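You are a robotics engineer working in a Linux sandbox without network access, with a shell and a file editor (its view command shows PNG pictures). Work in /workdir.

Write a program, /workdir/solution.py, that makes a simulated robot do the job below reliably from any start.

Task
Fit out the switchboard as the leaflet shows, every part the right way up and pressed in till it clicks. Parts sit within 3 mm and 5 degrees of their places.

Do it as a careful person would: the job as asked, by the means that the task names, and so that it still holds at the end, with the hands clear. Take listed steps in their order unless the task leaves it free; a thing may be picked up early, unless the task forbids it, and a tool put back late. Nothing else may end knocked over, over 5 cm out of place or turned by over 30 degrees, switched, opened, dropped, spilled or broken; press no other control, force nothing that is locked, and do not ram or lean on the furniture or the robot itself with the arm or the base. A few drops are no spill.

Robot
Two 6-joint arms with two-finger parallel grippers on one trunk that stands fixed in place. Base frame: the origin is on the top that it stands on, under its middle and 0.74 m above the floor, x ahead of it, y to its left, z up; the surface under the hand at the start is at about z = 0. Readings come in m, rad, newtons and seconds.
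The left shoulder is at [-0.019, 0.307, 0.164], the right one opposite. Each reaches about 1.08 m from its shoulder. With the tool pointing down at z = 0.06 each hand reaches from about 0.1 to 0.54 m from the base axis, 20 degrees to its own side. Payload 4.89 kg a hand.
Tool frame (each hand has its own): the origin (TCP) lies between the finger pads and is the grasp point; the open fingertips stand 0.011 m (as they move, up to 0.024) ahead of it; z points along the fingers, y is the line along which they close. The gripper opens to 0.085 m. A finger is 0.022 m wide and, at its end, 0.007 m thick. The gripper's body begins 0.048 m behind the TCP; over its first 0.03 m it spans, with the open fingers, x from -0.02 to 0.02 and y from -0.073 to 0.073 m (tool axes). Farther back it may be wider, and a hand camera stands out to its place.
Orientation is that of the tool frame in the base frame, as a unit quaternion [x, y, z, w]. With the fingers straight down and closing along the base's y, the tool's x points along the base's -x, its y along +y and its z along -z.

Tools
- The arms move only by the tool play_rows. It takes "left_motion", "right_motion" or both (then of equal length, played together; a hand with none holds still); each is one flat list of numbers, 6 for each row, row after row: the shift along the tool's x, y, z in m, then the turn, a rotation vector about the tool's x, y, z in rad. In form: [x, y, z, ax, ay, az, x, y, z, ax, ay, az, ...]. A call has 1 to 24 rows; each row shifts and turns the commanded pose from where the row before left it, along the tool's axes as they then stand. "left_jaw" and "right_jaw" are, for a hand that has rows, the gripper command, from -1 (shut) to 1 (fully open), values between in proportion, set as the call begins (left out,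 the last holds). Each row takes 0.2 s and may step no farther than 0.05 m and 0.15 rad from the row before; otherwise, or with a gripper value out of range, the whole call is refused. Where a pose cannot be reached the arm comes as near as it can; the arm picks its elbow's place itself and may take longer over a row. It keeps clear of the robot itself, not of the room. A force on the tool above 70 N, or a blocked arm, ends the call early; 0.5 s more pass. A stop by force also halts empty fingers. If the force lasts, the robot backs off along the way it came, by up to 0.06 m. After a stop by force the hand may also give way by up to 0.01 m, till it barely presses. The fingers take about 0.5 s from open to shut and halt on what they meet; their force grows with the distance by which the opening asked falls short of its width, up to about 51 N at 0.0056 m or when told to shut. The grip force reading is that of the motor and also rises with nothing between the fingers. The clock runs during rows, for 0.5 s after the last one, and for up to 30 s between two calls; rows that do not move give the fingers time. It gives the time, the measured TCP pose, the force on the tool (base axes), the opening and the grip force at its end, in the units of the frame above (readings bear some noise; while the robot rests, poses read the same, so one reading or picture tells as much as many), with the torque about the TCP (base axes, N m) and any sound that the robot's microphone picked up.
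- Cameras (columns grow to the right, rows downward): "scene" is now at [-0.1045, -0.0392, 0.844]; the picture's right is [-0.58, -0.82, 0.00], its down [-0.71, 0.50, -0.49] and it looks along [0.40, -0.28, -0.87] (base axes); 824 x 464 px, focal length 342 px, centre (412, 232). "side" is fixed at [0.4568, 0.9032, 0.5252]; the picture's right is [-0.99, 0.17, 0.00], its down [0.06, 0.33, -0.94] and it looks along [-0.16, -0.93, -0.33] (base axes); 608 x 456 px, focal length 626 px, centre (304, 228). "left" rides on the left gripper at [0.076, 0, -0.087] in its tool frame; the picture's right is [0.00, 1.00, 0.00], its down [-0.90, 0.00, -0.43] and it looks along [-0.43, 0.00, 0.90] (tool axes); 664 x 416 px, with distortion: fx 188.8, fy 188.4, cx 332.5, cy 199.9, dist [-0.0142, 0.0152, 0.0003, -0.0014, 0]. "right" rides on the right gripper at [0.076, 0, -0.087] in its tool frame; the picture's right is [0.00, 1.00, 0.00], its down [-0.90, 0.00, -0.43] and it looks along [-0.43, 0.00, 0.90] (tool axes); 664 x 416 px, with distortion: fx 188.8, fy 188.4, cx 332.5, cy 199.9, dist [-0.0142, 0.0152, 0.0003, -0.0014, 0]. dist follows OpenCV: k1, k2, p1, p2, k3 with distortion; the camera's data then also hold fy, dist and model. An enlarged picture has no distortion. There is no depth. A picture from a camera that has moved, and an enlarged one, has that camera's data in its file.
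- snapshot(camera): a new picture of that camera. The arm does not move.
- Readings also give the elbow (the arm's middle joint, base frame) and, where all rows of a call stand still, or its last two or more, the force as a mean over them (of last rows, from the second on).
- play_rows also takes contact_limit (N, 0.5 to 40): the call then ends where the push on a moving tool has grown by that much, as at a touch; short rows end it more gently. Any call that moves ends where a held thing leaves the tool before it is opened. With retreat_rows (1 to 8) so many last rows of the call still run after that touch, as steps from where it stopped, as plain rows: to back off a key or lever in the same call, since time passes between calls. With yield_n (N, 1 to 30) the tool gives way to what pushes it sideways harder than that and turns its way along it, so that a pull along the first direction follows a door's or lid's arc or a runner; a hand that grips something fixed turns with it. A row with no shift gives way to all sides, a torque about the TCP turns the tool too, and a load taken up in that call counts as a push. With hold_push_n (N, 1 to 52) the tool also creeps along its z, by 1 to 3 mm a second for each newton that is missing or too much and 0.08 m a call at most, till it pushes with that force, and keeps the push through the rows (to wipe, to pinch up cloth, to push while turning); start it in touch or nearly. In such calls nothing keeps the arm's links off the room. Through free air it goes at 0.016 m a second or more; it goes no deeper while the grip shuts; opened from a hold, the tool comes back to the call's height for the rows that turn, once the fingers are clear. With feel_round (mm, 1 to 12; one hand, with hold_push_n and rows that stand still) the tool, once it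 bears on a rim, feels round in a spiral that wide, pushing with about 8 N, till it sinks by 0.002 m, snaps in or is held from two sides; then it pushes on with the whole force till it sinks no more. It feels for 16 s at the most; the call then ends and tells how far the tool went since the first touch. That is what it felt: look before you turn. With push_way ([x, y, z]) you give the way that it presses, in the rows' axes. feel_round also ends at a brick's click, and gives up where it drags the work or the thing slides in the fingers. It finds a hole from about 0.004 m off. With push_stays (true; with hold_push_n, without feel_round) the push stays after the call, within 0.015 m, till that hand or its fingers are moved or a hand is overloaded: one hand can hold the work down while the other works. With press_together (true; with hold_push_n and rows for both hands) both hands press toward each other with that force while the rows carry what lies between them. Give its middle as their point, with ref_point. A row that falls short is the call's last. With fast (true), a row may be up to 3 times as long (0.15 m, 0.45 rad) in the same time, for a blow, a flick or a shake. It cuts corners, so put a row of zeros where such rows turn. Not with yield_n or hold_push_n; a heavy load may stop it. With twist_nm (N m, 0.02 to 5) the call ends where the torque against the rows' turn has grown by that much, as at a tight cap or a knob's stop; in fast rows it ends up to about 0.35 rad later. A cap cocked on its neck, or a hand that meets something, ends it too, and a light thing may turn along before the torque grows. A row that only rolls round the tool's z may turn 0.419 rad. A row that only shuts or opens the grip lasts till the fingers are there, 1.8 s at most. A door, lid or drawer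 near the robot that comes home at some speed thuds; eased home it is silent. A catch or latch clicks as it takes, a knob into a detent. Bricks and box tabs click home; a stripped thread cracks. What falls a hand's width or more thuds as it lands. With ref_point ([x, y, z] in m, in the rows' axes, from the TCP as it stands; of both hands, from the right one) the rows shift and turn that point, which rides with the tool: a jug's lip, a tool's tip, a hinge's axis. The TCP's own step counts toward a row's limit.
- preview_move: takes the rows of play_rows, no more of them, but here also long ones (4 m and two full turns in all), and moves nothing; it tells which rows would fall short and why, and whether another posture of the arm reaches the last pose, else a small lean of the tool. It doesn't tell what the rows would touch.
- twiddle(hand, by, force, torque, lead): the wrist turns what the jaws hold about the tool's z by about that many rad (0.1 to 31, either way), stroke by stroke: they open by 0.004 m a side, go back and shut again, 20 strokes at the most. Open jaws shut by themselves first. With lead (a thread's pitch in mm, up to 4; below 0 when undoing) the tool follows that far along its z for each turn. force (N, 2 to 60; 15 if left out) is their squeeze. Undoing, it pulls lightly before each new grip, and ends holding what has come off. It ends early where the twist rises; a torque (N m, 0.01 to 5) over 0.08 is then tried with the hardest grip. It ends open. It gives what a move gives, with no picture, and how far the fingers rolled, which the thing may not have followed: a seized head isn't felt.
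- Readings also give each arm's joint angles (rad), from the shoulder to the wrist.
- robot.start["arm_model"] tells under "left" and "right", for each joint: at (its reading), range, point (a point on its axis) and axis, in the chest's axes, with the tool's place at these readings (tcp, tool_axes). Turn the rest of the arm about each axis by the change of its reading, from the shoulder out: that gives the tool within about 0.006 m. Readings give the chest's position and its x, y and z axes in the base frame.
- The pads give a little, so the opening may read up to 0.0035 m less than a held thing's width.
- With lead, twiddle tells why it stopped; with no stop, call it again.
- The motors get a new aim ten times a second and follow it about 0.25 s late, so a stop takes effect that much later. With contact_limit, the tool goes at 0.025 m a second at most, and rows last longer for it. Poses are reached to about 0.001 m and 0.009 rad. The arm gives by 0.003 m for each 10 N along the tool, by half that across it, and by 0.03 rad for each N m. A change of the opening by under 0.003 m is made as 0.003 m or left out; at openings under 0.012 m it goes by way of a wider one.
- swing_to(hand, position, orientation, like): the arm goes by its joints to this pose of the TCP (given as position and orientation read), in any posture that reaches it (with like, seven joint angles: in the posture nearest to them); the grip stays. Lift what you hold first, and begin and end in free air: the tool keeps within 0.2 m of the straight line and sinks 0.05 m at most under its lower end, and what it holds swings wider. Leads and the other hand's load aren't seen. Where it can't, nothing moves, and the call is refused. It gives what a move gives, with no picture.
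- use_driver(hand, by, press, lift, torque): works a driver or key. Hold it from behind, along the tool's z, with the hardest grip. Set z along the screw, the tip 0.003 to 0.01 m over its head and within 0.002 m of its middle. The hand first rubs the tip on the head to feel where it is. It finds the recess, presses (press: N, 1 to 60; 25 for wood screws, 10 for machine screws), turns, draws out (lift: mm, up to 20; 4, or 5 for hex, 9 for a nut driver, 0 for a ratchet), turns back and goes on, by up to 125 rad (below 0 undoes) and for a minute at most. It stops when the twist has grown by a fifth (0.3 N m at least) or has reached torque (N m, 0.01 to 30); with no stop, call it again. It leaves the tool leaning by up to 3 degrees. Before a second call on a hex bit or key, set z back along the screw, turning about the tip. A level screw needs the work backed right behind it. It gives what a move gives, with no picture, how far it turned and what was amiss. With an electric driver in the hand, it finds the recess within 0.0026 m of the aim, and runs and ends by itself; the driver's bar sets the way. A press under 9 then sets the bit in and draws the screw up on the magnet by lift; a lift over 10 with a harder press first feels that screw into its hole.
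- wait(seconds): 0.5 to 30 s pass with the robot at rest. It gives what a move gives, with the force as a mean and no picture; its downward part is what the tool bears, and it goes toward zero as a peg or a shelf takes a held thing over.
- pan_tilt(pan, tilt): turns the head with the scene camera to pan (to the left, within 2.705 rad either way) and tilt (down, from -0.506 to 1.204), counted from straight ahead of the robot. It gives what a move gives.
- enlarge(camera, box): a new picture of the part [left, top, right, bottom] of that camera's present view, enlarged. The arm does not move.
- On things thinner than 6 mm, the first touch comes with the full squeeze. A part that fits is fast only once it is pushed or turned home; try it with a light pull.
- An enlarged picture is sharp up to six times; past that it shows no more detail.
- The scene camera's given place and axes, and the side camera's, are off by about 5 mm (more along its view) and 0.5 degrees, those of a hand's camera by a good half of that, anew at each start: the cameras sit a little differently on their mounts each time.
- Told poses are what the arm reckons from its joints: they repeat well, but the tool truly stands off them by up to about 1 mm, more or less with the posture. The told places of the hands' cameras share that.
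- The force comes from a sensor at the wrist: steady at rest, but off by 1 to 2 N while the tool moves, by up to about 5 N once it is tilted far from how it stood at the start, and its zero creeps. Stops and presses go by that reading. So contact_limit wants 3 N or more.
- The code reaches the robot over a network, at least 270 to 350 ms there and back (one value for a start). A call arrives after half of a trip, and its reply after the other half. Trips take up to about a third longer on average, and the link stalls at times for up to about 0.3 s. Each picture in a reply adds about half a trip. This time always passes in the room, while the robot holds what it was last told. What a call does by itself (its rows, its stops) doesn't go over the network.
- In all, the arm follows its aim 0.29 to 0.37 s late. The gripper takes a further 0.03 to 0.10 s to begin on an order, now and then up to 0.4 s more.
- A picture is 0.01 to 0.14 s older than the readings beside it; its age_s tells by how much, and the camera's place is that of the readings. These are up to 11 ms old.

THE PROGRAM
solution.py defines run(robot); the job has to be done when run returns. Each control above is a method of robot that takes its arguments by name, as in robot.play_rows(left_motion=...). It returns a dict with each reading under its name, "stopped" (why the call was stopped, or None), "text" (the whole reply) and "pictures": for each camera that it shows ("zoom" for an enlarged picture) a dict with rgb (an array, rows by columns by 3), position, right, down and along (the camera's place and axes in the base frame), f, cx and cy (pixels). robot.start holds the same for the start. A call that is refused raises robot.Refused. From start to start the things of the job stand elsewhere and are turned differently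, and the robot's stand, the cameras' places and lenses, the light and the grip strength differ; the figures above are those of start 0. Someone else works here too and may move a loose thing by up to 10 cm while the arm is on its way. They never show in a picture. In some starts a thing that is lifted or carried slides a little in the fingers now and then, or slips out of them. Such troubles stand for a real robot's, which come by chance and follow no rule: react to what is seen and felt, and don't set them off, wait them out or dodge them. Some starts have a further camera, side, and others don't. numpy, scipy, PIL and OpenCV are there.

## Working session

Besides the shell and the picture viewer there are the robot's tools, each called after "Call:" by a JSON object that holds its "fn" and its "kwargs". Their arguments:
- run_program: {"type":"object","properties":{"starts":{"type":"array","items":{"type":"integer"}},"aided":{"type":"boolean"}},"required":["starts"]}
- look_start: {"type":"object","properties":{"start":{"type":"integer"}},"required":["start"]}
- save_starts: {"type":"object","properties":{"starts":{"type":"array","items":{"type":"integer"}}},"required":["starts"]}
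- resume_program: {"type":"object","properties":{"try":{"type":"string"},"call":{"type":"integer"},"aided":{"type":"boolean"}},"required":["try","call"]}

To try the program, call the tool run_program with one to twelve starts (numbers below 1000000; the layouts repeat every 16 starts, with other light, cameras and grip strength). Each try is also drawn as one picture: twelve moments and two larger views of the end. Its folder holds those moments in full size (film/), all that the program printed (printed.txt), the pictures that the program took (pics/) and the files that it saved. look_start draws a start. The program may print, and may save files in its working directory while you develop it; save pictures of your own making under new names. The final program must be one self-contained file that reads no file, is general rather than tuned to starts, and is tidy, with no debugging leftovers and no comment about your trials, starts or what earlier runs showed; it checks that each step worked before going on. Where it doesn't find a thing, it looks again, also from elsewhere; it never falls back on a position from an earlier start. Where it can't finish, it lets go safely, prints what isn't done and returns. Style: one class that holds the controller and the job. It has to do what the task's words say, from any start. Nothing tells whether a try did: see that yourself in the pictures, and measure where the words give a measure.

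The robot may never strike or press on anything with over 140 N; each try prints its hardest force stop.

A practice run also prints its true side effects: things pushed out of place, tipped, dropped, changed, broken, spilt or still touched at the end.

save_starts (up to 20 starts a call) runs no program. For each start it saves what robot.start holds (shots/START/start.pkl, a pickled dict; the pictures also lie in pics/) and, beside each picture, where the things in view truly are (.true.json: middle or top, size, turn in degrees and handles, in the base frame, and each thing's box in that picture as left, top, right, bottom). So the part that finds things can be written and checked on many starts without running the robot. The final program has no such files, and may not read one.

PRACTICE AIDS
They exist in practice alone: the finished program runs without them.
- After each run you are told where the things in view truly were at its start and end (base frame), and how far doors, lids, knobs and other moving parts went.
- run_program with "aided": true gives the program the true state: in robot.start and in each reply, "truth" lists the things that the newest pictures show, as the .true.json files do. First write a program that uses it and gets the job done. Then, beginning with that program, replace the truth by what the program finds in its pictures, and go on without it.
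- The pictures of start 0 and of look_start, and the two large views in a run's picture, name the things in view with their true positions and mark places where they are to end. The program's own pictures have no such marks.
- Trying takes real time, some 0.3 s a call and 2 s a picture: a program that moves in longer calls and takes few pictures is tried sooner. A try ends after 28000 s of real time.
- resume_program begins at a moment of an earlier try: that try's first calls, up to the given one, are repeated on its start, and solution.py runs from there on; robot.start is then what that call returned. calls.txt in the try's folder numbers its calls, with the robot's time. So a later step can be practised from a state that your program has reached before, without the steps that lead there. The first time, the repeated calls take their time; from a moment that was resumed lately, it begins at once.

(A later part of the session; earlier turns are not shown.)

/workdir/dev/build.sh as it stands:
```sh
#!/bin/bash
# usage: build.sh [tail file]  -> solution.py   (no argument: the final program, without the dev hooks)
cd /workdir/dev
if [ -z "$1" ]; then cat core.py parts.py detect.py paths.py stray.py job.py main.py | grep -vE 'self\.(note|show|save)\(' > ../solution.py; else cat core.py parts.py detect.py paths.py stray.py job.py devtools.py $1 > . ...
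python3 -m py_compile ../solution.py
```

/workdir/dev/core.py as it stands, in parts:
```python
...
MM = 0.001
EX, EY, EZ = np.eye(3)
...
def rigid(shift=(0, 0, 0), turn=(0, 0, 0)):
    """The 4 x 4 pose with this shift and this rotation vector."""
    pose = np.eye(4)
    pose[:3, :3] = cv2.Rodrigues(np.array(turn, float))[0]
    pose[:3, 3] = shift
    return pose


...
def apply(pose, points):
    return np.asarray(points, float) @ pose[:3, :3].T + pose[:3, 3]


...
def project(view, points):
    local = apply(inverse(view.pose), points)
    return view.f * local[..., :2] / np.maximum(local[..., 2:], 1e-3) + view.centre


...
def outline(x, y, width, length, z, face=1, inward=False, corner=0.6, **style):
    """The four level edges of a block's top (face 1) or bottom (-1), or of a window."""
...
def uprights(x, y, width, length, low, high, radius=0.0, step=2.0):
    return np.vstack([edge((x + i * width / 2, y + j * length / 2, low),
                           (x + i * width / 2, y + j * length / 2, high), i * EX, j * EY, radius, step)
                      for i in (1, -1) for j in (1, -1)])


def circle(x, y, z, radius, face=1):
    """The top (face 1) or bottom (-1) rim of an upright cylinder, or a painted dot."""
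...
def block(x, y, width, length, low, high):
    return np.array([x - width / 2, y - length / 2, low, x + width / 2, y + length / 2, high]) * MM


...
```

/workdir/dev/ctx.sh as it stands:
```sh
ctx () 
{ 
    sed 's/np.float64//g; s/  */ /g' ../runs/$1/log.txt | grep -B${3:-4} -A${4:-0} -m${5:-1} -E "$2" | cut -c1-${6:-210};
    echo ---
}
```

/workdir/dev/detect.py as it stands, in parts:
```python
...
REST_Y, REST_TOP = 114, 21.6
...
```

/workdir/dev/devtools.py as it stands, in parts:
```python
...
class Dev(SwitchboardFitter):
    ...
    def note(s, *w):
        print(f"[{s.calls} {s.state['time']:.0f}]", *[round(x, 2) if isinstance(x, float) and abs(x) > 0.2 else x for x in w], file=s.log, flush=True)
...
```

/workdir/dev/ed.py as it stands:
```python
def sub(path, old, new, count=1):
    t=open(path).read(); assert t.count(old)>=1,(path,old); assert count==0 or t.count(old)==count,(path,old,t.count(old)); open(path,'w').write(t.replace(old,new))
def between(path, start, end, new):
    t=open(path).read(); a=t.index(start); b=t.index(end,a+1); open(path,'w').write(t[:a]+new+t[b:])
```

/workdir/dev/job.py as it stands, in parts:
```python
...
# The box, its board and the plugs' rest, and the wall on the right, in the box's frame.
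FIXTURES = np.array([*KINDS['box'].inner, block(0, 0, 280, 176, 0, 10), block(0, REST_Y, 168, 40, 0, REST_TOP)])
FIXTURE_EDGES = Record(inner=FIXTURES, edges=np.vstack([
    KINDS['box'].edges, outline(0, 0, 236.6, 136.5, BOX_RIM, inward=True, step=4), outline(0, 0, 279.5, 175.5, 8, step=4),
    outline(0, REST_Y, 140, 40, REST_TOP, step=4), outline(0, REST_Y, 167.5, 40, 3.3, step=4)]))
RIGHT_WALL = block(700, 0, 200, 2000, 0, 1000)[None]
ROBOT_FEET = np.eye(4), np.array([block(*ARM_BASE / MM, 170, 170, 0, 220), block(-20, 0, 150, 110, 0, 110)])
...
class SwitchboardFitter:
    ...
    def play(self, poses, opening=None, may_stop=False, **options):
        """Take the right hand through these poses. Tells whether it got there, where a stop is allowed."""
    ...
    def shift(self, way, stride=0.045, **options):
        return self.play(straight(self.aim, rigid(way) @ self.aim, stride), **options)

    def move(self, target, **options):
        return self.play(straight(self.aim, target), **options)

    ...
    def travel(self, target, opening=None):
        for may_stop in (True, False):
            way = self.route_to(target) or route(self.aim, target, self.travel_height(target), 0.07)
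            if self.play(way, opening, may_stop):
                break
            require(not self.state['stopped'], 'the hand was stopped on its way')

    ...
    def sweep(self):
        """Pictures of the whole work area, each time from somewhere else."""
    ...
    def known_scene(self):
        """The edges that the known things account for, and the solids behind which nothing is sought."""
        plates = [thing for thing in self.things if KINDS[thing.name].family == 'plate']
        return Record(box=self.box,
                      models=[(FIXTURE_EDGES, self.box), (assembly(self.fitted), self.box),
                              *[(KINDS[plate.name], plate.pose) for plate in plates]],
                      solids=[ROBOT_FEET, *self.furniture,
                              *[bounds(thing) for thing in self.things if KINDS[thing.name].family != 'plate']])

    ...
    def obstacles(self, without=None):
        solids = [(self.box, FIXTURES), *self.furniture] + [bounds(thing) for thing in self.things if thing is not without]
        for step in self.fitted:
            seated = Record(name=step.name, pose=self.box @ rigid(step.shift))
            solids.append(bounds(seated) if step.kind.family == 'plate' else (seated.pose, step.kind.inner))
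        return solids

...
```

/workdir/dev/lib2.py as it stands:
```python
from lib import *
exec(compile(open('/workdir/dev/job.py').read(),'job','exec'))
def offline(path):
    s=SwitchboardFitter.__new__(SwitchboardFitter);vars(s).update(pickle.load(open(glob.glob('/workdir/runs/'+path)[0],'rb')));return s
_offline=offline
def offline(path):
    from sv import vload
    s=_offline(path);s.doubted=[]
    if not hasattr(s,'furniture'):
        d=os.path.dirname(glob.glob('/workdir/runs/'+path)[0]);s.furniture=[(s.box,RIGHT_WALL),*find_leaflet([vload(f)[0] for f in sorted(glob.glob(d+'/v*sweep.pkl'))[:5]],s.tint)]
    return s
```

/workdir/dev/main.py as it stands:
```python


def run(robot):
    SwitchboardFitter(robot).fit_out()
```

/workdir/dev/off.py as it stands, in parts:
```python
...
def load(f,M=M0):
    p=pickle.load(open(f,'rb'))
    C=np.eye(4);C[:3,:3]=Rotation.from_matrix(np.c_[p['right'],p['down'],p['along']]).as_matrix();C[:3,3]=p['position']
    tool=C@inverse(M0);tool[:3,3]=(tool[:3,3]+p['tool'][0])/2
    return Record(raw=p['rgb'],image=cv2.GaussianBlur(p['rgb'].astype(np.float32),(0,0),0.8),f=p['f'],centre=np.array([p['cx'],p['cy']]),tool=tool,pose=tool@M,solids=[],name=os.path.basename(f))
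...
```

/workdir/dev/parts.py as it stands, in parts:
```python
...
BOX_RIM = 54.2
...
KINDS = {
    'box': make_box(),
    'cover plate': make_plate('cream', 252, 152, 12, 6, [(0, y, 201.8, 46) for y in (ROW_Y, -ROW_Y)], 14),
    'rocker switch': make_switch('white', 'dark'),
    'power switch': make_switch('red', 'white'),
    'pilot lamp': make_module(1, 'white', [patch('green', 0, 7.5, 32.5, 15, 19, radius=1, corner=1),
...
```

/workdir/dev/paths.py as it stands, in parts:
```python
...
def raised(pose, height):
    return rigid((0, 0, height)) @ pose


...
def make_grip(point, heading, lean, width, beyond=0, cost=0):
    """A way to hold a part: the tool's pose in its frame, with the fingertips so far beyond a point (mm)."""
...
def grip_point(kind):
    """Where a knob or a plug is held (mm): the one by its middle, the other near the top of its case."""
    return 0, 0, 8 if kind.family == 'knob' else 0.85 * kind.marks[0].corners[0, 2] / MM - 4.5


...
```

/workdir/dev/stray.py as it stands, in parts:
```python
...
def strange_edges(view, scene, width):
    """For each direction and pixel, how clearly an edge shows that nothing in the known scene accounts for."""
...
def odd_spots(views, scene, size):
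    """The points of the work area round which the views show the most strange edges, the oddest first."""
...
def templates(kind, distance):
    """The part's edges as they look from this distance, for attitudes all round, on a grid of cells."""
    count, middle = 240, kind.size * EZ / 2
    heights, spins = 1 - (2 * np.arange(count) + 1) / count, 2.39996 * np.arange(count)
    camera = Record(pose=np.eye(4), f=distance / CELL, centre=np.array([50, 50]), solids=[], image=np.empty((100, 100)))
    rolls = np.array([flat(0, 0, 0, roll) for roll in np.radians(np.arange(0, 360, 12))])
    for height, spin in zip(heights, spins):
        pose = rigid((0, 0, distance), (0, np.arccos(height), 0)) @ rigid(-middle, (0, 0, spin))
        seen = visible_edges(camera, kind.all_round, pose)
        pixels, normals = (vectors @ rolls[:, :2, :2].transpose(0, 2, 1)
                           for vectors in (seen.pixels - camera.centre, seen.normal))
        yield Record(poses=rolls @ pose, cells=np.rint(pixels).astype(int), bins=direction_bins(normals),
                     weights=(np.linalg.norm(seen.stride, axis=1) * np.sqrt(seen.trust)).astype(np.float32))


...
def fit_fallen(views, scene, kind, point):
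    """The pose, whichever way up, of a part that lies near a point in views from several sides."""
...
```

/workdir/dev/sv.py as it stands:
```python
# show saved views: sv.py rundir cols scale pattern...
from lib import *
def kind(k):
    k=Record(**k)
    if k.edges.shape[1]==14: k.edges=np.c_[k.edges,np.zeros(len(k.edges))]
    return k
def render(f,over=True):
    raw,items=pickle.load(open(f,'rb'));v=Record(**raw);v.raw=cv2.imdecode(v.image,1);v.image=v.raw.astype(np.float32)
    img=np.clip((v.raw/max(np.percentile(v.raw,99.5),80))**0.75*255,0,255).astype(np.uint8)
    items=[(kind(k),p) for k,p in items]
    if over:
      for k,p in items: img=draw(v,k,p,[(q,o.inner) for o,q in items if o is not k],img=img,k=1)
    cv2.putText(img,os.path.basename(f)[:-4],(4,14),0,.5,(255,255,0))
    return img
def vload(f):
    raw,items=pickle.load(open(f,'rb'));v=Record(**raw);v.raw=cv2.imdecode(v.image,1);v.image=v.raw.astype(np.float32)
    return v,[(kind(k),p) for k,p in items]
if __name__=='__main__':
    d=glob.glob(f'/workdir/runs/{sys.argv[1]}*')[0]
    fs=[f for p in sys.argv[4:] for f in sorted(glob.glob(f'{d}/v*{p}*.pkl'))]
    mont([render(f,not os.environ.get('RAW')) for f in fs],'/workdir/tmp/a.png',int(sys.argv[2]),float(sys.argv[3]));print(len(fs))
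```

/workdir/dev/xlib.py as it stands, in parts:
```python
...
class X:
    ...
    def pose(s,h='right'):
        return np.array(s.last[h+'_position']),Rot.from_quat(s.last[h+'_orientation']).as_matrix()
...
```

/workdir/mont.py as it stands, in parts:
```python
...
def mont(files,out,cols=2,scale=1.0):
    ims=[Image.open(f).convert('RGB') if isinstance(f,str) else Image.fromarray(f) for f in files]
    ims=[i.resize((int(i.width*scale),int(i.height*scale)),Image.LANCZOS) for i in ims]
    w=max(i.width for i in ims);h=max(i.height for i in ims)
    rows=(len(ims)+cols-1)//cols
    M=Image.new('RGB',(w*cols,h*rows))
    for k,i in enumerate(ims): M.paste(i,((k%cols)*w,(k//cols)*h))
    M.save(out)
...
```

View /workdir/tmp/a.png

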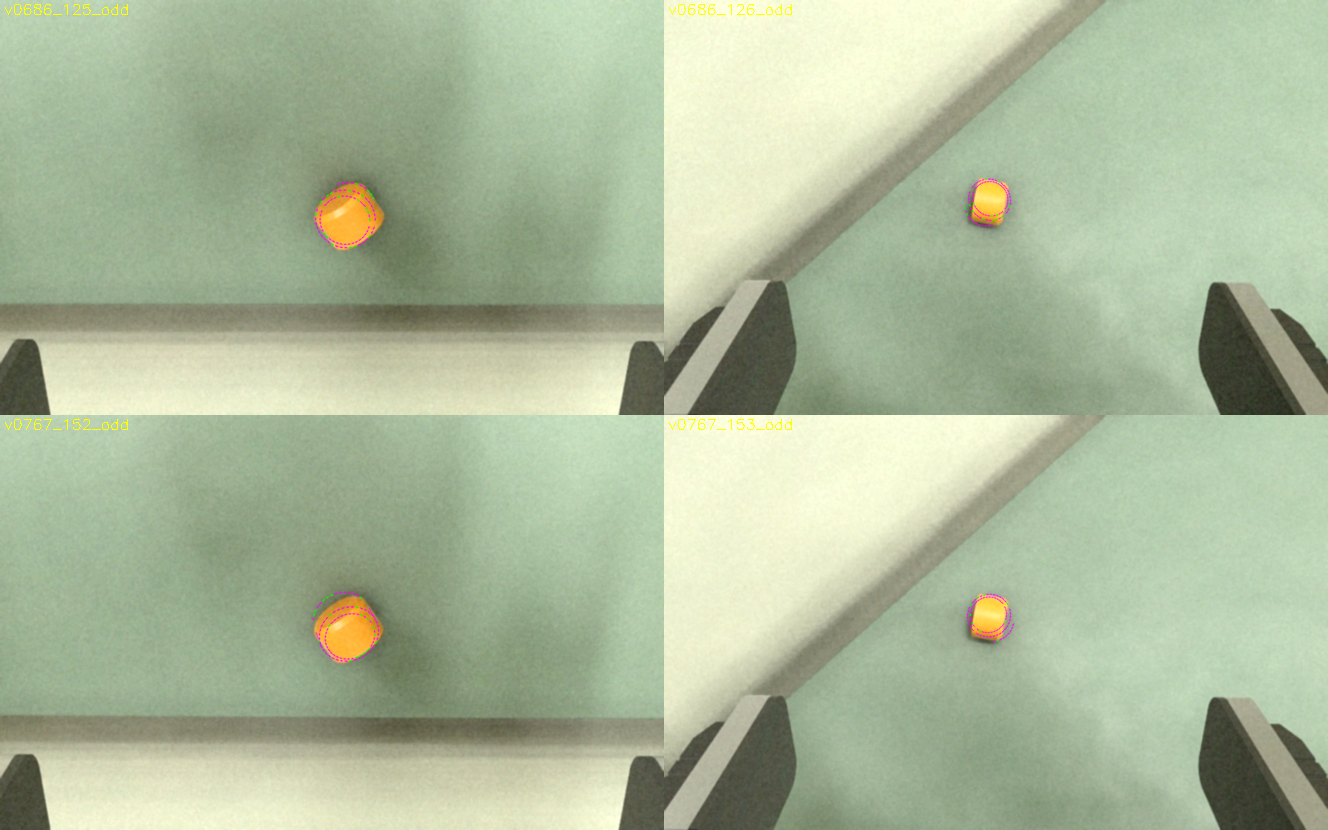

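```bash
cd /workdir/dev; grep -E 'odd .*knob' ../runs/03[0-3]*/log.txt | sed 's/  */ /g' | awk '$(NF-1)>0.55' | cut -c1-150; cat > s13.py <<'E'
from lib2 import *
from sv import vload,render
import re
def refit(run,call,name,point):
    h=max(int(f[-8:-4]) for f in glob.glob(f'/workdir/runs/{run}/state_hunt*') if int(f[-8:-4])<call)
    s=offline(f'{run}/state_hunt{h:04d}.pkl');vs=[vload(f)[0] for f in sorted(glob.glob(f'/workdir/runs/{run}/v{call:04d}*odd.pkl'))]
    scene=s.known_scene();k=KINDS[name];t=time.time()
    fit=fit_fallen(vs,scene,k,np.array(point)*MM);again=fit_fallen(vs,scene,k,apply(fit.pose,k.size*EZ/2))
    print(run,call,name,*[(f.pose[:3,3]*1e3,f.pose[:3,2],round(f.share,2),round(f.length*1e3)) for f in (fit,again)],'%.0fs'%(time.time()-t))
    return vs,k,max(fit,again,key=lambda f:f.length)
if __name__=='__main__':
    ims=[]
    for run in sorted(glob.glob('/workdir/runs/03[1-3]*')):
        n=0
        for line in open(run+'/log.txt'):
            m=re.match(r'\[(\d+) \d+\] odd \[(.*?)\] \S+ (\w+ knob) .* (\S+) (\S+)$',line)
            if m and float(m[4])>0.495 and n<2:
                n+=1;vs,k,f=refit(os.path.basename(run),int(m[1]),m[3],[float(x) for x in m[2].split()]);print('   was',m[4],m[5])
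E
python3 - <<'E'
from ed import *
sub('stray.py',"count, middle = 240, kind.size * EZ / 2","count, middle = 20 if kind.family == 'knob' else 240, kind.size * EZ / 2")
E
cat lib.py; python3 s13.py | sed 's/array//g; s/np.float64//g; s/  */ /g'
```

```text
../runs/032_start11/log.txt:[813 1256] odd [ 405. -240. 15.] 0.36 blue knob [ 415.56 -242.27 13.06] [-0.99 0.04 0.11] 0.8 187
../runs/032_start11/log.txt:[933 1437] odd [ 380. -200. 15.] 0.37 blue knob [ 387.26 -193.01 13.03] [-0.69 -0.71 0.11] 0.85 225
../runs/032_start11/log.txt:[1016 1568] odd [ 375. -200. 15.] 0.4 blue knob [ 371.03 -200.38 13.09] [0.99 0.01 0.14] 0.83 212
../runs/032_start11/log.txt:[1075 1664] odd [ 380. -195. 15.] 0.39 blue knob [ 387.77 -193. 13.08] [-0.71 -0.7 0.11] 0.85 223
../runs/032_start11/log.txt:[1145 1783] odd [ 375. -205. 15.] 0.4 blue knob [ 372.67 -207.79 13.26] [0.7 0.71 0.12] 0.82 200
../runs/032_start11/log.txt:[1260 1956] odd [ 380. -195. 15.] 0.4 blue knob [ 380.45 -189.81 13.27] [-0. -0.99 0.12] 0.89 251
../runs/032_start11/log.txt:[1390 2155] odd [ 340. -200. 15.] 0.36 blue knob [ 332.99 -193.06 12.87] [ 0.7 -0.7 0.11] 0.85 222
import sys,pickle,glob,os,time
sys.path.insert(0,'/workdir');sys.path.insert(0,'/workdir/dev')
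from off import *
for _f in ('parts','detect','paths','stray'): exec(compile(open(f'/workdir/dev/{_f}.py').read(),_f,'exec'))
032_start11 813 blue knob (([ 415.44, -242.23, 13.03]), ([-0.99, 0.04, 0.12]), (0.8), 192) (([ 415.44, -242.24, 13.04]), ([-0.99, 0.04, 0.12]), (0.8), 189) 3s
 was 0.8 187
032_start11 933 blue knob (([ 387.24, -192.98, 12.95]), ([-0.69, -0.71, 0.11]), (0.85), 224) (([ 387.26, -193.01, 13.04]), ([-0.69, -0.71, 0.11]), (0.85), 225) 3s
 was 0.85 225
033_start59 686 orange knob (([ 429.04, -956.41, 11.47]), ([-0.54, 0.84, 0.03]), (0.81), 125) (([ 429.02, -956.33, 11.54]), ([-0.54, 0.84, 0.04]), (0.79), 121) 2s
 was 0.52 50
033_start59 767 orange knob (([ 429.13, -956.2 , 11.73]), ([-0.53, 0.85, 0.04]), (0.8), 122) (([ 429.12, -956.23, 11.63]), ([-0.53, 0.85, 0.04]), (0.8), 123) 2s
 was 0.5 47
```

```bash
cd /workdir/dev; cat > s14.py <<'E'
from lib2 import *
from sv import vload
run,h=sys.argv[1],int(sys.argv[2])
s=offline(f'{run}/state_hunt{h:04d}.pkl');scene=s.known_scene()
fs=[f for f in sorted(glob.glob(f'/workdir/runs/{run}/v*sweep.pkl')) if int(os.path.basename(f)[1:5])<=h][-9:]
vs=[vload(f)[0] for f in fs];ims=[]
print([(tuple((x.point*1e3).round().astype(int).tolist()),round(x.oddness,2)) for x in odd_spots(vs,scene,0.045)])
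for v in vs:
    c=project(v,s.box[:3,3])
    if not (100<c[0]<560 and 60<c[1]<350): continue
    e=strange_edges(v,scene,int(3*MM*v.f/0.38)+2).max(0)
    im=np.clip(v.image*1.0,0,255);im=im*(1-e[...,None])+e[...,None]*np.array([255,0,255]);ims.append(im.astype(np.uint8))
mont(ims,'/workdir/tmp/a.png',2,1.1)
E
python3 s14.py 033_start59 635 | sed 's/np.float64//g'
```

```text
[((340, -530, 15), (0.4)), ((305, -530, 15), (0.37)), ((265, -530, 15), (0.36)), ((210, -530, 15), (0.35)), ((345, -275, 15), (0.35)), ((420, -950, 15), (0.35)), ((310, -270, 15), (0.32)), ((270, -270, 15), (0.31)), ((200, -270, 15), (0.29)), ((235, -275, 15), (0.28)), ((380, -480, 15), (0.22)), ((235, -420, 69), (0.19))]
```

View /workdir/tmp/a.png

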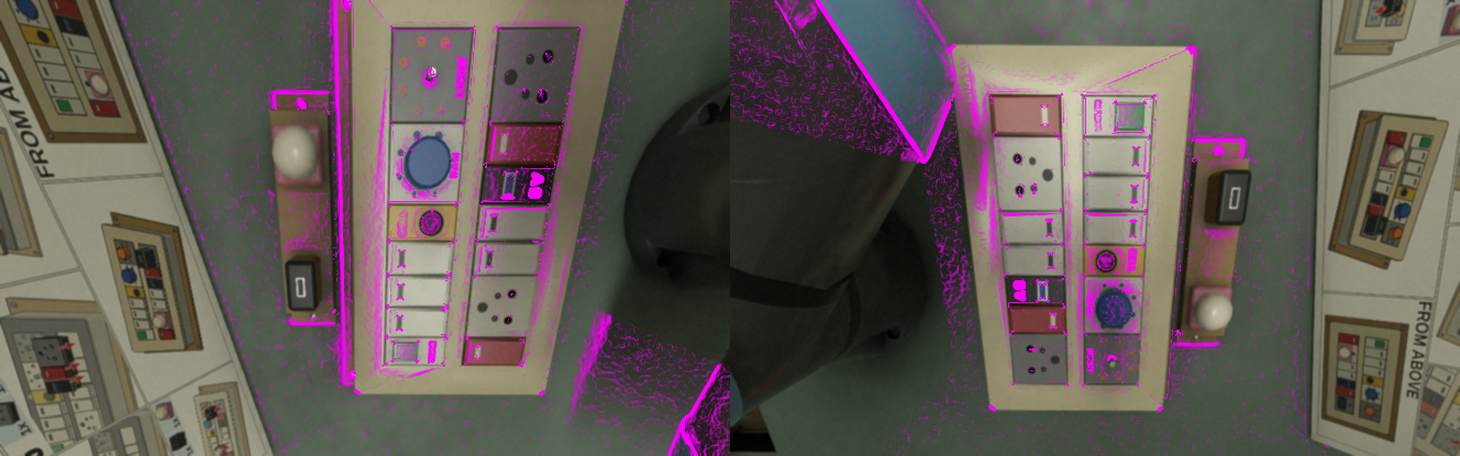

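```bash
cd /workdir/dev; python3 - <<'E'
from ed import *
between('job.py','FIXTURES = np','RIGHT_WALL','''FIXTURE_BLOCKS = ((0, 0, 279.5, 175.5, 8), (0, REST_Y, 140, 40, REST_TOP), (0, REST_Y, 167.5, 40, 3.3))
FIXTURES = Record(
    inner=np.array([*KINDS['box'].inner, *[block(*base, 0, top) for *base, top in FIXTURE_BLOCKS]]),
    edges=np.vstack([KINDS['box'].edges, outline(0, 0, 236.6, 136.5, BOX_RIM, inward=True, step=4),
                     uprights(0, 0, 244.6, 144.5, 8, BOX_RIM, 1, 4),
                     *[circle(x, y, 9, 3) for x in (-131, 131) for y in (-80.2, 80.2)],
                     *[outline(*base, z, face, step=4) for *base, top in FIXTURE_BLOCKS for z, face in ((top, 1), (0, -1))]]))
''')
sub('job.py','(FIXTURE_EDGES, self.box)','(FIXTURES, self.box)')
sub('job.py','solids = [(self.box, FIXTURES), *self.furniture]','solids = [(self.box, FIXTURES.inner), *self.furniture]')
E
sed -i 's/if not (100<c\[0\]<560 and 60<c\[1\]<350): continue/if not (0<c[0]<664 and -40<c[1]<450): continue/' s14.py; python3 s14.py 033_start59 635 | sed 's/np.float64//g'
```

```text
[((420, -950, 15), (0.35)), ((335, -530, 15), (0.31)), ((285, -535, 15), (0.29)), ((215, -530, 15), (0.27)), ((250, -535, 15), (0.27)), ((340, -275, 15), (0.25)), ((305, -270, 15), (0.23)), ((265, -270, 15), (0.21)), ((235, -420, 69), (0.19)), ((225, -270, 15), (0.18)), ((385, -475, 15), (0.16)), ((305, -405, 69), (0.16))]
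```

View /workdir/tmp/a.png

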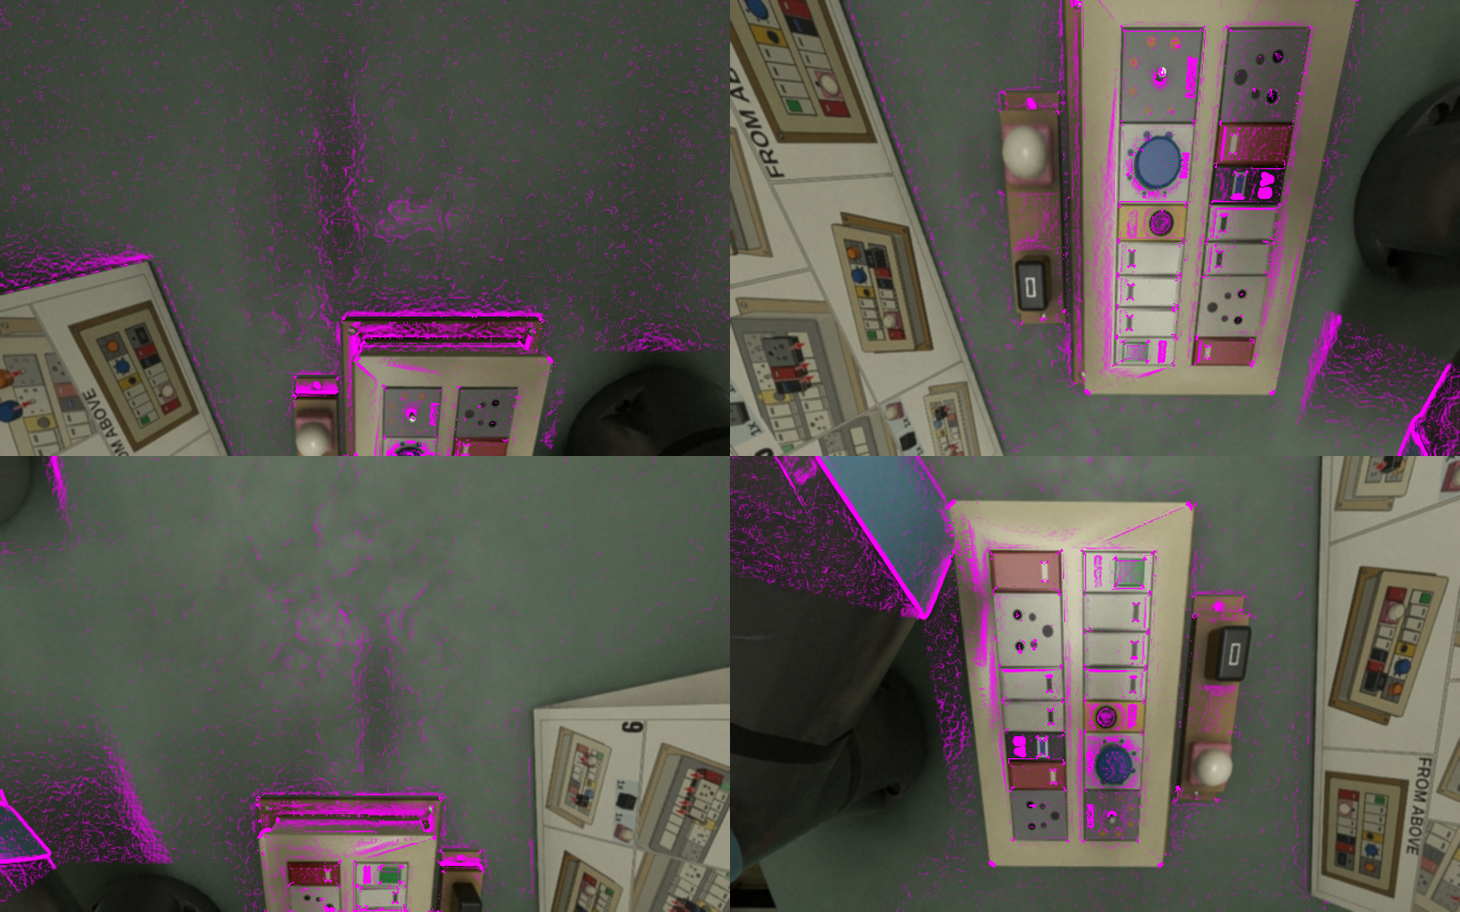

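```bash
cd /workdir/dev; . ./ctx.sh; for d in ../runs/033_*; do echo $(basename $d) $(sed 's/np.float64//g; s/  */ /g' $d/log.txt | sed -n '/== 0/,/inserted/p' | grep -E '\] (at|anchor) ' | tail -2 | cut -d' ' -f3- | cut -c1-60 | tr '\n' ' ') "|"  $(sed 's/np.float64//g; s/  */ /g' $d/log.txt | sed -n '/== 0/,/== 1/p' | grep  -E 'loose' | cut -d' ' -f3-10); done; ctx 033_start49 'fell short' 7 8 1 200; ctx 033_start53 'TROUBLE' 4 0 1 200; ctx 033_start57 'TROUBLE' 7 14 1 200
```

```text
033_start48 anchor [-0.51 0.04 0.15] [-0.51 0.04 0.15] 0.85 91 at [-69.8 11.94 24.67 2.11 0.77 2.29] | loose [-0.13 0.19 1.41 -1.55 -0.28 2.17] [0.83
033_start49 anchor [-0.07 -0.25 -0.07] [-0.74 -0.22 -0.57] 0.84 90 at [-70.02 11.74 24.92 -0.71 -2.11 1.16] | loose [ 1.24 0.48 5.18 0. -41.67 0.1 loose [ 0.17 -0.37 0.94 -0.52 -0.55 -3.16]
033_start50 anchor [ 0.01 -0.12 0.03] [ 0.01 -0.12 0.03] 0.87 90 at [-69.72 12.41 25.01 -0.44 -2.08 0.2 ] | loose [ 0.28 0.26 1.47 -2.13 0.92 -0.02]
033_start51 anchor [-0.16 -0.13 -0.14] [-0.16 -0.13 -0.14] 0.78 97 at [-69.63 12.29 25.37 2.22 0.78 2.45] | loose [ 0.27 0.12 1. -0.18 0.7 2.95]
033_start52 anchor [-0.02 0.08 -0.29] [-0.32 0.06 0.33] 0.85 95 at [-69.66 11.32 24.81 4.25 1.86 0.52] | loose [ 0.33 0.12 1.41 -2.5 1.4 -0.99]
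033_start53 anchor [-0.34 -0.29 -0.12] [-0.34 -0.29 -0.12] 0.86 94 at [-69.86 11.71 24.86 -1.39 -3.77 -0.17] | loose [ 0.14 -0.05 1.41 0.12 -0.28 -0.43]
033_start54 anchor [-0.21 0.1 0.12] [-0.21 0.1 0.12] 0.78 102 at [-70.44 11.88 25.18 -2.02 -1.51 2.05] | loose [-0.11 -0.13 1.37 -1.32 1.06 2.14] [0.85
033_start55 anchor [-0.38 -0.08 0.15] [-0.23 0.13 -0.02] 0.85 89 at [-70.11 11.56 25.32 3.01 0.19 0.43] | loose [ 1.35 0.05 5.22 -1.1 -41.36 -0.51] loose [ 0.05 0.12 1.48 -1.33 0.07 0.32]
033_start56 anchor [-0.04 -0.03 0.04] [-0.52 -0.07 -0.27] 0.84 86 at [-70.46 12. 25.18 0.62 4.18 0.7 ] | loose [ 0.07 0.24 0.95 -1.9 -1.74 0.24]
033_start57 anchor [-0.01 0.01 0. ] [0.11 0.29 0.27] 0.86 94 at [-69.88 12.31 25.16 0.55 -3.18 -1.11] | loose [ 0.25 -0.16 1.88 -0.16 2.71 -0.58]
033_start58 anchor [-0.21 0.16 0.01] [-0.21 0.16 0.01] 0.78 94 at [-69.55 12.86 25.3 3.25 0.3 1.15] | loose [ 0.14 -0.23 1.63 -0.75 0.81 0.48]
033_start59 anchor [0.05 0.22 0.22] [0.05 0.22 0.22] 0.81 94 at [-69.88 11.93 25.44 -2.19 -2.16 -0.77] | loose [ 0.09 -0.34 1.83 -0.38 2.7 -1.34]
[228 371] SAVED 06
[228 371] == 6 fan regulator
[230 371] grip (180, 0, (0.0), (0.0))
[232 377] play 15 {'right_jaw': 0.2705882352941176} miss [-0.58 -0.84 0.26 0.1 -2.83 -1.3 ] F [-0.2, 0.0, 0.5] open 0.0543 
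[233 377] pick fan regulator [ 0.67 -0.53 -0.27 0. 0. -1.65] 0.98 [1.36 0.4 0.8 0.45]
[234 380] play 2 {'contact_limit': 8} miss [ -0.23 -0.12 -17.81 -0. -0. -2.95] F [-0.1, 0.2, 0.8] open 0.0543 
[234 380] TEXT | 
[234 380] TROUBLE the hand fell short
[234 380] == 6 fan regulator
[235 382] play 1 {} miss [ 0.1 0.01 -0.1 0. 0. 0. ] F [-0.3, 0.1, 0.8] open 0.0543 
[236 383] play 1 {'right_jaw': 0.371764705882353} miss [0.1 0.01 0. 0. 0. 0. ] F [-0.1, -0.2, 0.9] open 0.0585 
[237 384] play 2 {} miss [ 0.18 0.31 0.1 -0.1 2.83 -1.36] F [-0.1, 0.1, 0.1] open 0.0585 
[239 390] play 23 {'right_jaw': 1.0} miss [-0.1 -0.4 0.33 0. 2.83 -0. ] F [0.0, 0.3, 0.2] open 0.0851 
[242 393] play 5 {'right_jaw': 1.0} miss [-0.6 0. -0.47 1.41 -1.41 -0. ] F [-0.1, 0.3, 0.6] open 0.0851 
[245 396] play 6 {'right_jaw': 1.0} miss [-0. 0. 0.13 -2.83 -5.66 -0. ] F [-0.1, 0.6, 0.3] open 0.0851 
[248 399] play 6 {'right_jaw': 1.0} miss [-0.6 -0.3 -0.47 2.83 0. -1.41] F [-0.1, -0.2, 0.1] open 0.0851 
---
[33 59] play 14 {'right_jaw': -0.22658823529411765} miss [ 0.33 0.73 -0.16 -0.11 2. -1.09] F [0.4, 0.2, -0.1] open 0.0332 
[34 59] pick grid frame [ 0.92 -0.3 -0.22 -0. 0.01 1.36] 0.77 [0.95 0.69]
[35 63] play 2 {'contact_limit': 8} miss [-0.39 -0.04 -9.98 -1.99 -0.12 2.27] F [0.7, 0.3, 0.6] open 0.0332 stopped in row 2 (right hand): the force on the tool changed by as much as was asked; the co
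[35 63] TEXT stopped in row 2 (right hand): the force on the tool changed by as much as was asked; the commanded pose now lies on the row's line, as far along as the tool got | 
[35 63] TROUBLE the hand was stopped
---
[256 410] play 4 {} miss [ 0.2 0.11 -4.75 0.59 -0.27 -5.07] F [-0.9, -0.2, 11.3] open 0.0161 
[257 412] play 4 {} miss [ 0.76 -0.19 -8.3 0.59 -4.51 -5.07] F [-0.2, 2.8, 23.0] open 0.0163 
[258 414] play 4 {} miss [ 1.57 0.01 -10.94 -1.67 -4.51 -3.37] F [-1.0, 5.4, 32.0] open 0.0144 heard: snap
[258 414] pressed 4.43 [-1.0, 5.4, 32.0] True
[259 415] play 1 {} miss [-0.01 -0.1 -0.32 0.03 -2.25 -1.11] F [1.3, -2.8, 0.1] open 0.0132 
[260 416] play 1 {} miss [-2.37 -0. 6.81 2.01 -4.51 -0.83] F [0.7, -1.7, -2.0] open 0.0161 stopped in row 1 (right hand): the held thing left the tool; the commanded pose is now the measured one
[260 416] TEXT stopped in row 1 (right hand): the held thing left the tool; the commanded pose is now the measured one | 
[260 416] TROUBLE the hand was stopped
[260 416] == 7 dimmer
[261 417] play 1 {} miss [ 0.03 -0.1 -0.1 -1.98 2.25 -0.28] F [0.7, -1.5, -1.6] open 0.0161 
[262 419] play 1 {'right_jaw': -0.5270588235294118} miss [ 0. -0.1 0. -1.98 2.25 -0.28] F [0.9, -1.5, -1.7] open 0.0199 
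[263 420] play 1 {} miss [ 0.18 -0. -0.28 -1.98 -0. -0.27] F [0.8, -2.6, -1.5] open 0.0199 
[263 420] SAVED 08
[263 420] == 8 power switch
[265 420] grip (270, 16, (0.0), (0.0))
[267 424] play 10 {'right_jaw': -0.27600000000000013} miss [ 0.29 0.04 0.51 -0.96 3.12 -5.36] F [0.5, -0.5, -0.6] open 0.0312 
[268 424] pick power switch [ 0.68 -0.55 0.76 0. -0. -0.5 ] 0.99 [1.46 0.64]
[269 428] play 2 {'contact_limit': 8} miss [-0.33 0.42 -0.34 -0.82 3.12 -5.84] F [0.5, -2.0, -0.1] open 0.0312 
[270 429] play 1 {'right_jaw': -1.0} miss [-0.27 0.42 -0.53 -0.82 3.12 -5.84] F [1.0, -1.8, 0.5] open 0.0216 
[271 431] play 2 {} miss [-0.4 0.33 -0.25 1.1 2.62 -5.57] F [0.0, -1.2, -0.8] open 0.0216 
[272 431] held [-0.07 0.63 -1.18 12.15 -0.9 -0.73] 0.89 94
[274 436] play 16 {} miss [1.13 0.39 0.05 0.4 3.7 1.83] F [1.3, -2.2, -0.4] open 0.0216 
---
```

```bash
cd /workdir/dev; cat > ends.py <<'E'
import cv2,glob,sys,numpy as np
ims=[]
for d in sorted(glob.glob(f'/workdir/runs/{sys.argv[1]}_*')):
    im=cv2.imread(d+'/film.png');c=im[650:870,690:990].copy();cv2.putText(c,d.split('_')[-1],(4,14),0,.5,(0,255,255));ims.append(cv2.resize(c,None,fx=1.3,fy=1.3))
while len(ims)%4: ims.append(ims[0]*0)
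cv2.imwrite('/workdir/tmp/a.png',np.vstack([np.hstack(ims[i:i+4]) for i in range(0,len(ims),4)]))
E
python3 ends.py 033; for d in ../runs/033_*; do echo $(basename $d) snaps $(grep -c 'heard: snap' $d/log.txt) maxF $(grep -oE 'F \[[^]]*\]' $d/log.txt | tr -d 'F[],' | awk '{f=sqrt($1*$1+$2*$2+$3*$3); if(f>m)m=f} END{print m}') $(grep -oE 'heard: [a-z ,]*' $d/log.txt | sort | uniq -c | tr '\n' ' '); done
```

```text
033_start48 snaps 20 maxF 46.7072 20 heard: snap
033_start49 snaps 20 maxF 39.9867 20 heard: snap
033_start50 snaps 20 maxF 47.8943 18 heard: snap 1 heard: snap, pop 1 heard: snap, snap
033_start51 snaps 20 maxF 39.3763 19 heard: snap 1 heard: snap
033_start52 snaps 20 maxF 48.6449 20 heard: snap
033_start53 snaps 20 maxF 39.267 19 heard: snap 1 heard: snap
033_start54 snaps 20 maxF 43.073 20 heard: snap
033_start55 snaps 20 maxF 42.3821 20 heard: snap
033_start56 snaps 20 maxF 45.7635 20 heard: snap
033_start57 snaps 20 maxF 36.6307 20 heard: snap
033_start58 snaps 20 maxF 42.9146 20 heard: snap
033_start59 snaps 17 maxF 39.034 17 heard: snap
```

View /workdir/tmp/a.png

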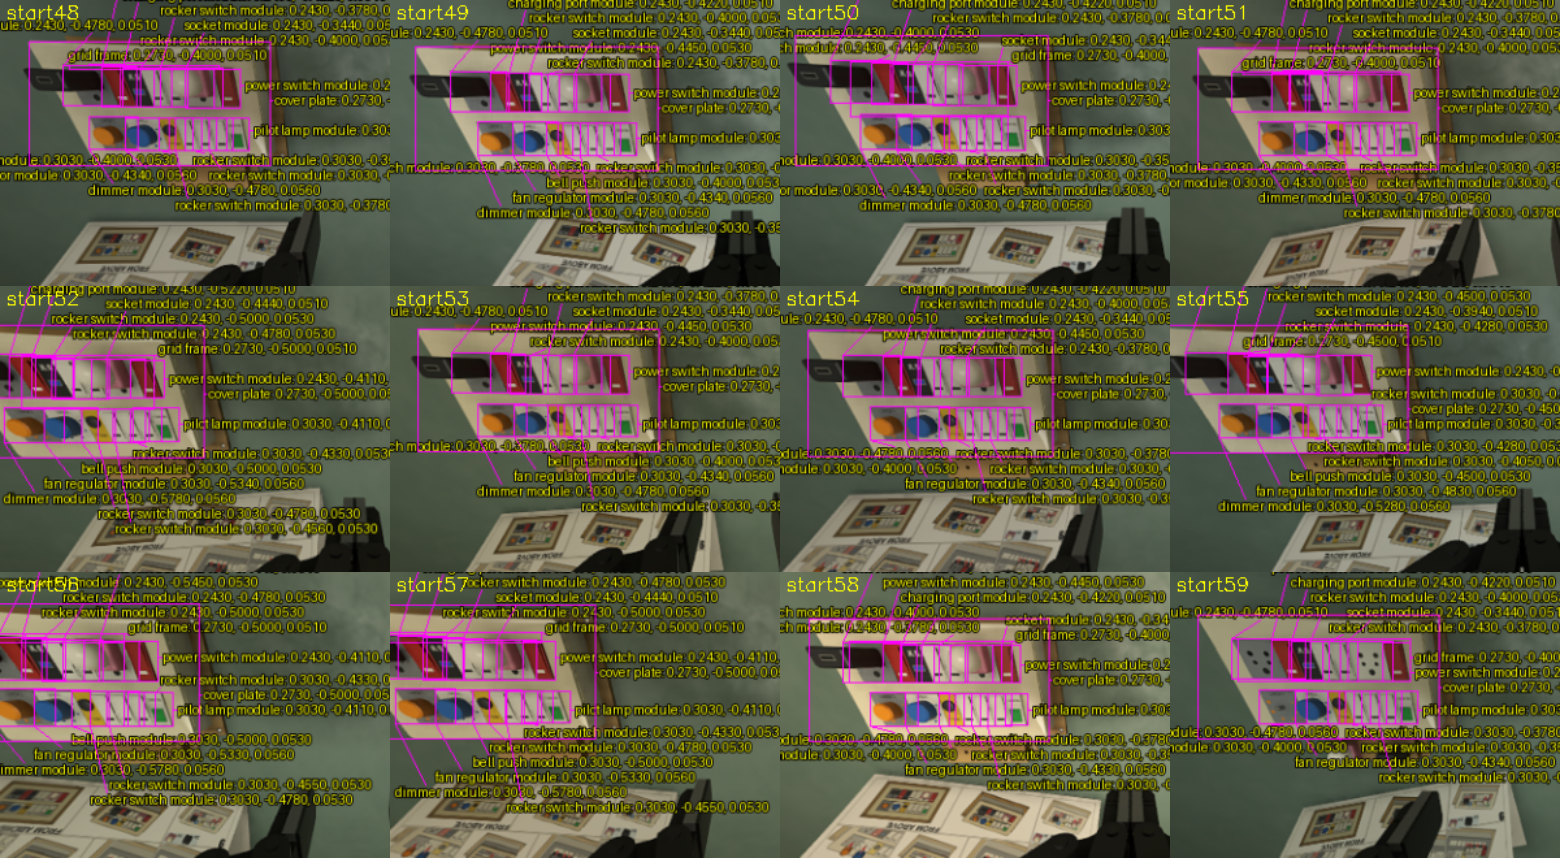

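```bash
cd /workdir/dev; . ./ctx.sh; ctx 033_start50 'snap, pop' 14 14 1 190;  ctx 033_start50 'snap, snap' 9 3 1 190; grep -E 'heard: [^|]*pop' ../runs/0*/log.txt | sed 's/miss.*open//' | cut -c1-150
```

```text
[600 957] play 1 {} miss [ 0.31 0.06 -0.04 -2.21 0.06 -2.69] F [-1.0, -0.5, 0.6] open 0.0237 
[601 960] play 10 {'contact_limit': 6} miss [ 0.51 -0.04 -0.09 -2.21 0.06 -2.69] F [-1.2, 0.0, 0.2] open 0.0237 
[601 960] inserted 1.5 gap 1.5
[602 961] play 1 {'right_jaw': -0.34588235294117653} miss [ 0.51 0.06 -0.09 -2.21 0.06 -2.69] F [-0.8, 0.0, 0.4] open 0.0272 
[603 962] play 1 {} miss [ 0.31 0.26 -0.37 -2.2 2.06 -2.69] F [-1.2, -0.1, 0.0] open 0.0272 
[605 964] play 2 {'right_jaw': 1.0} miss [ 0.98 -0.24 -0.36 -4.01 -4. -2.7 ] F [-0.6, 0.0, 0.1] open 0.0853 
[606 964] anchor [-0.14 0.12 -0.05] [-0.6 0. -0.53] 0.77 458
[606 964] loose [-0.11 0.16 1.21 2.78 -0.36 -0.15] [0.78 0.85 0.65 0.21] 0.85
[608 972] play 24 {'right_jaw': -1.0} miss [-0.46 -0.21 1.02 2.77 -2.45 0.09] F [-1.0, -0.1, 0.0] open 0.0 
[609 973] play 1 {'right_jaw': -1.0} miss [-0.34 0.25 0.77 1.89 -0.27 3.63] F [-0.2, -0.1, 0.0] open 0.0 
[610 975] play 1 {'contact_limit': 15} miss [-0.04 -0.56 1.17 1.89 -0.27 3.63] F [-1.1, 0.4, 0.2] open 0.0 
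[611 977] play 4 {} miss [ 0.34 -0.66 0.24 3.87 -0.27 3.91] F [-1.0, 1.0, 2.9] open 0.0 
[612 978] play 4 {} miss [ 0.94 -0.86 -3.33 4.15 -0.27 1.93] F [-3.7, 2.4, 13.8] open 0.0 
[613 980] play 4 {} miss [ 1.02 -0.85 -7.02 5.85 -2.26 4.19] F [-4.8, 2.2, 24.8] open 0.0 
[614 982] play 4 {} miss [ 1.53 -0.85 -10.06 3.86 -6.49 3.9 ] F [-2.9, 4.0, 33.4] open 0.0 heard: snap, pop
[614 982] pressed 3.57 [-2.9, 4.0, 33.4] True
[615 983] play 1 {} miss [ 0.4 0.3 -0.3 2.17 1.71 1.65] F [-3.0, 1.9, 6.0] open 0.0 
[616 984] play 1 {} miss [ 0.18 0.2 0.47 3.87 -2.26 3.91] F [-0.6, -0.1, 0.4] open 0.0 
[616 984] SAVED 18
[616 984] == 18 phone adaptor
[618 984] grip (270, 16, (0.0), (0.0))
[620 987] play 4 {'right_jaw': 0.049411764705882266} miss [-0.87 -0.08 1.1 4.43 -0.27 -0.05] F [-1.1, 0.1, 0.0] open 0.0444 
[621 987] pick phone adaptor [-0.32 -0.49 1.4 -0. 0. 3.3 ] 0.7 [1.08]
[622 991] play 2 {'contact_limit': 8} miss [ 0.35 -0.62 -0.22 1.26 -2.25 4.82] F [-1.0, 0.6, 0.1] open 0.0444 
[623 993] play 1 {'right_jaw': -1.0} miss [ 0.33 -0.52 -0.53 1.26 -2.25 4.82] F [-1.2, -0.1, 0.7] open 0.036 
[624 994] play 2 {} miss [ 0.24 -0.32 -0.56 1.26 -2.25 4.82] F [-0.6, 0.8, 0.1] open 0.036 
[625 994] held [-0.03 0.35 -1.35 -8.1 0.2 -1.15] 0.95 61
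[627 997] play 7 {} miss [-0.29 0.6 -0.31 3.91 -0.37 0.98] F [-0.5, 0.2, -0.1] open 0.036 
[628 997] doubt 0.77
---
[675 1062] play 2 {} miss [ 0.76 0.3 -0.82 3.1 -6.6 3.05] F [-0.8, 0.7, 0.8] open 0.0407 
[677 1065] play 2 {'right_jaw': 1.0} miss [ 0.41 -0.13 -0.01 4.71 3.69 -2.03] F [-1.3, 0.7, 0.4] open 0.0853 
[678 1065] anchor [-0.01 -0.29 0.35] [ 0.14 -0.08 0.16] 0.77 733
[678 1065] loose [ 0.42 -0.89 3.71 -21.86 2.74 -2.11] [0.84 0.8 0.79 0.6 0.52 0.64 0.61] 1.09
[680 1068] play 1 {'right_jaw': -1.0} miss [-0.19 0.46 -0.01 4.15 -0.27 1.93] F [-1.1, 0.2, 0.0] open 0.0 
[681 1070] play 1 {'contact_limit': 15} miss [ 0.18 0.36 -0.2 4.15 -0.27 1.93] F [-0.9, 0.8, 0.6] open 0.0 
[682 1072] play 4 {} miss [ 0.19 0.16 -0.61 4.15 -0.27 1.93] F [-1.0, 0.5, -0.1] open 0.0 
[683 1074] play 4 {} miss [ 0.07 0.26 -3.46 4.15 -0.27 1.93] F [-2.1, 0.9, 9.5] open 0.0 
[684 1076] play 4 {} miss [ 0.08 0.16 -7.27 4.14 -4.51 1.92] F [-1.8, 1.7, 21.0] open 0.0 
[685 1077] play 4 {} miss [ 0.22 0.16 -7.91 6.12 -4.51 2.2 ] F [-2.5, -0.6, 20.5] open 0.0 heard: snap, snap
[685 1077] pressed 2.85 [-2.5, -0.6, 20.5] True
[686 1078] play 1 {} miss [ 0.06 -0. -0.19 4.15 -0.27 1.93] F [-1.2, -0.1, 1.4] open 0.0 
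[687 1080] play 1 {} miss [-0.38 1. -0.11 4.15 -2.26 1.93] F [-1.1, 0.7, -0.2] open 0.0 
---
../runs/033_start50/log.txt:[614 982] play 4 {}  0.0 heard: snap, pop
```

```bash
cd /workdir/dev; grep -E '^\[59[0-9] |^\[58[0-9] ' ../runs/033_start50/log.txt | grep grip; cat > e11.py <<'E'
def run(robot):
    s = Dev(robot); s.load('/workdir/runs/033_start50/state_18.pkl'); s.state = robot.start; s.calls = 0
    def hold(step, way):
        goal = s.box @ rigid(step.shift)
        grip = make_grip(grip_point(step.kind), way, 0, step.kind.size[0] / MM, 3)
        tool = goal @ grip.pose
        s.travel(raised(tool, 0.03), grip.width + 5 * MM); s.move(tool, contact_limit=6, may_stop=True)
        s.play([s.aim], 0); s.note('closed', step.name)
    hold(s.steps[17], 90)
    for k in range(3): s.shift((0, 0, 1.0 * MM), MM, may_stop=True)
    s.note('pulled')
    s.shift((0, 0, -3 * MM), MM, may_stop=True)
    for k in range(4): s.shift((0, 0, -2.0 * MM), MM, may_stop=True)
    s.shift((0, 0, 8 * MM), MM, may_stop=True); s.note('pull again')
    for k in range(8): s.shift((0, 0, 1.5 * MM), MM, may_stop=True)
E
./build.sh e11.py
```

```text
[588 936] grip (90, 0, np.float64(0.0), np.float64(0.0))
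```

Call:
{"fn": "resume_program", "kwargs": {"try": "033_start50", "call": 616, "aided": true}}

```text
start 50: the program ran to its end; ended at 1020 s after 21 calls; force stops 0; side effects: sb dimmer knob is still touched; picture: runs/034_start50/film.png
truly, at the start (base frame, m): grid frame middle [0.359, -0.117, 0.007], turned -82.0 degrees; pilot lamp module middle [0.089, -0.541, 0.016], turned -80.0 degrees; rocker switch module middle [0.2, -0.177, 0.017], turned -95.0 degrees; rocker switch module middle [0.15, -0.672, 0.017], turned -97.0 degrees; rocker switch module middle [0.225, -0.137, 0.017], turned -87.0 degrees; bell push module middle [0.142, -0.089, 0.017], turned -127.0 degrees; fan regulator module middle [0.165, 0.07, 0.02], turned -115.0 degrees; dimmer module middle [0.296, 0.058, 0.02], turned -104.0 degrees; power switch module middle [0.162, -0.745, 0.017], turned -63.0 degrees; socket module middle [0.172, -0.898, 0.015], turned -66.0 degrees; rocker switch module middle [0.212, -0.608, 0.017], turned -53.0 degrees; rocker switch module middle [0.208, -0.055, 0.017], turned -58.0 degrees; charging port module middle [0.137, -0.23, 0.015], turned -66.0 degrees; power switch module middle [0.214, -0.686, 0.017], turned -85.0 degrees; socket module middle [0.295, -0.876, 0.015], turned -105.0 degrees; cover plate middle [0.37, -0.667, 0.006], turned -82.0 degrees
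truly, at the end (base frame, m): grid frame middle [0.273, -0.401, 0.056], turned -90.0 degrees; pilot lamp module middle [0.303, -0.311, 0.056], turned -90.0 degrees; rocker switch module middle [0.303, -0.356, 0.058], turned -90.0 degrees; rocker switch module middle [0.303, -0.378, 0.058], turned -90.0 degrees; rocker switch module middle [0.303, -0.334, 0.057], turned -90.0 degrees; bell push module middle [0.303, -0.401, 0.059], turned -90.0 degrees; fan regulator module middle [0.303, -0.434, 0.063], turned -90.0 degrees; dimmer module middle [0.303, -0.479, 0.064], turned -90.0 degrees; power switch module middle [0.243, -0.445, 0.058], turned -91.0 degrees; socket module middle [0.243, -0.345, 0.054], turned -90.0 degrees; rocker switch module middle [0.243, -0.401, 0.057], turned -90.0 degrees; rocker switch module middle [0.243, -0.378, 0.056], turned -90.0 degrees; charging port module middle [0.243, -0.423, 0.056], turned -91.0 degrees; power switch module middle [0.243, -0.311, 0.055], turned -90.0 degrees; socket module middle [0.243, -0.479, 0.057], turned -91.0 degrees; cover plate middle [0.273, -0.401, 0.063], turned -90.0 degrees
```

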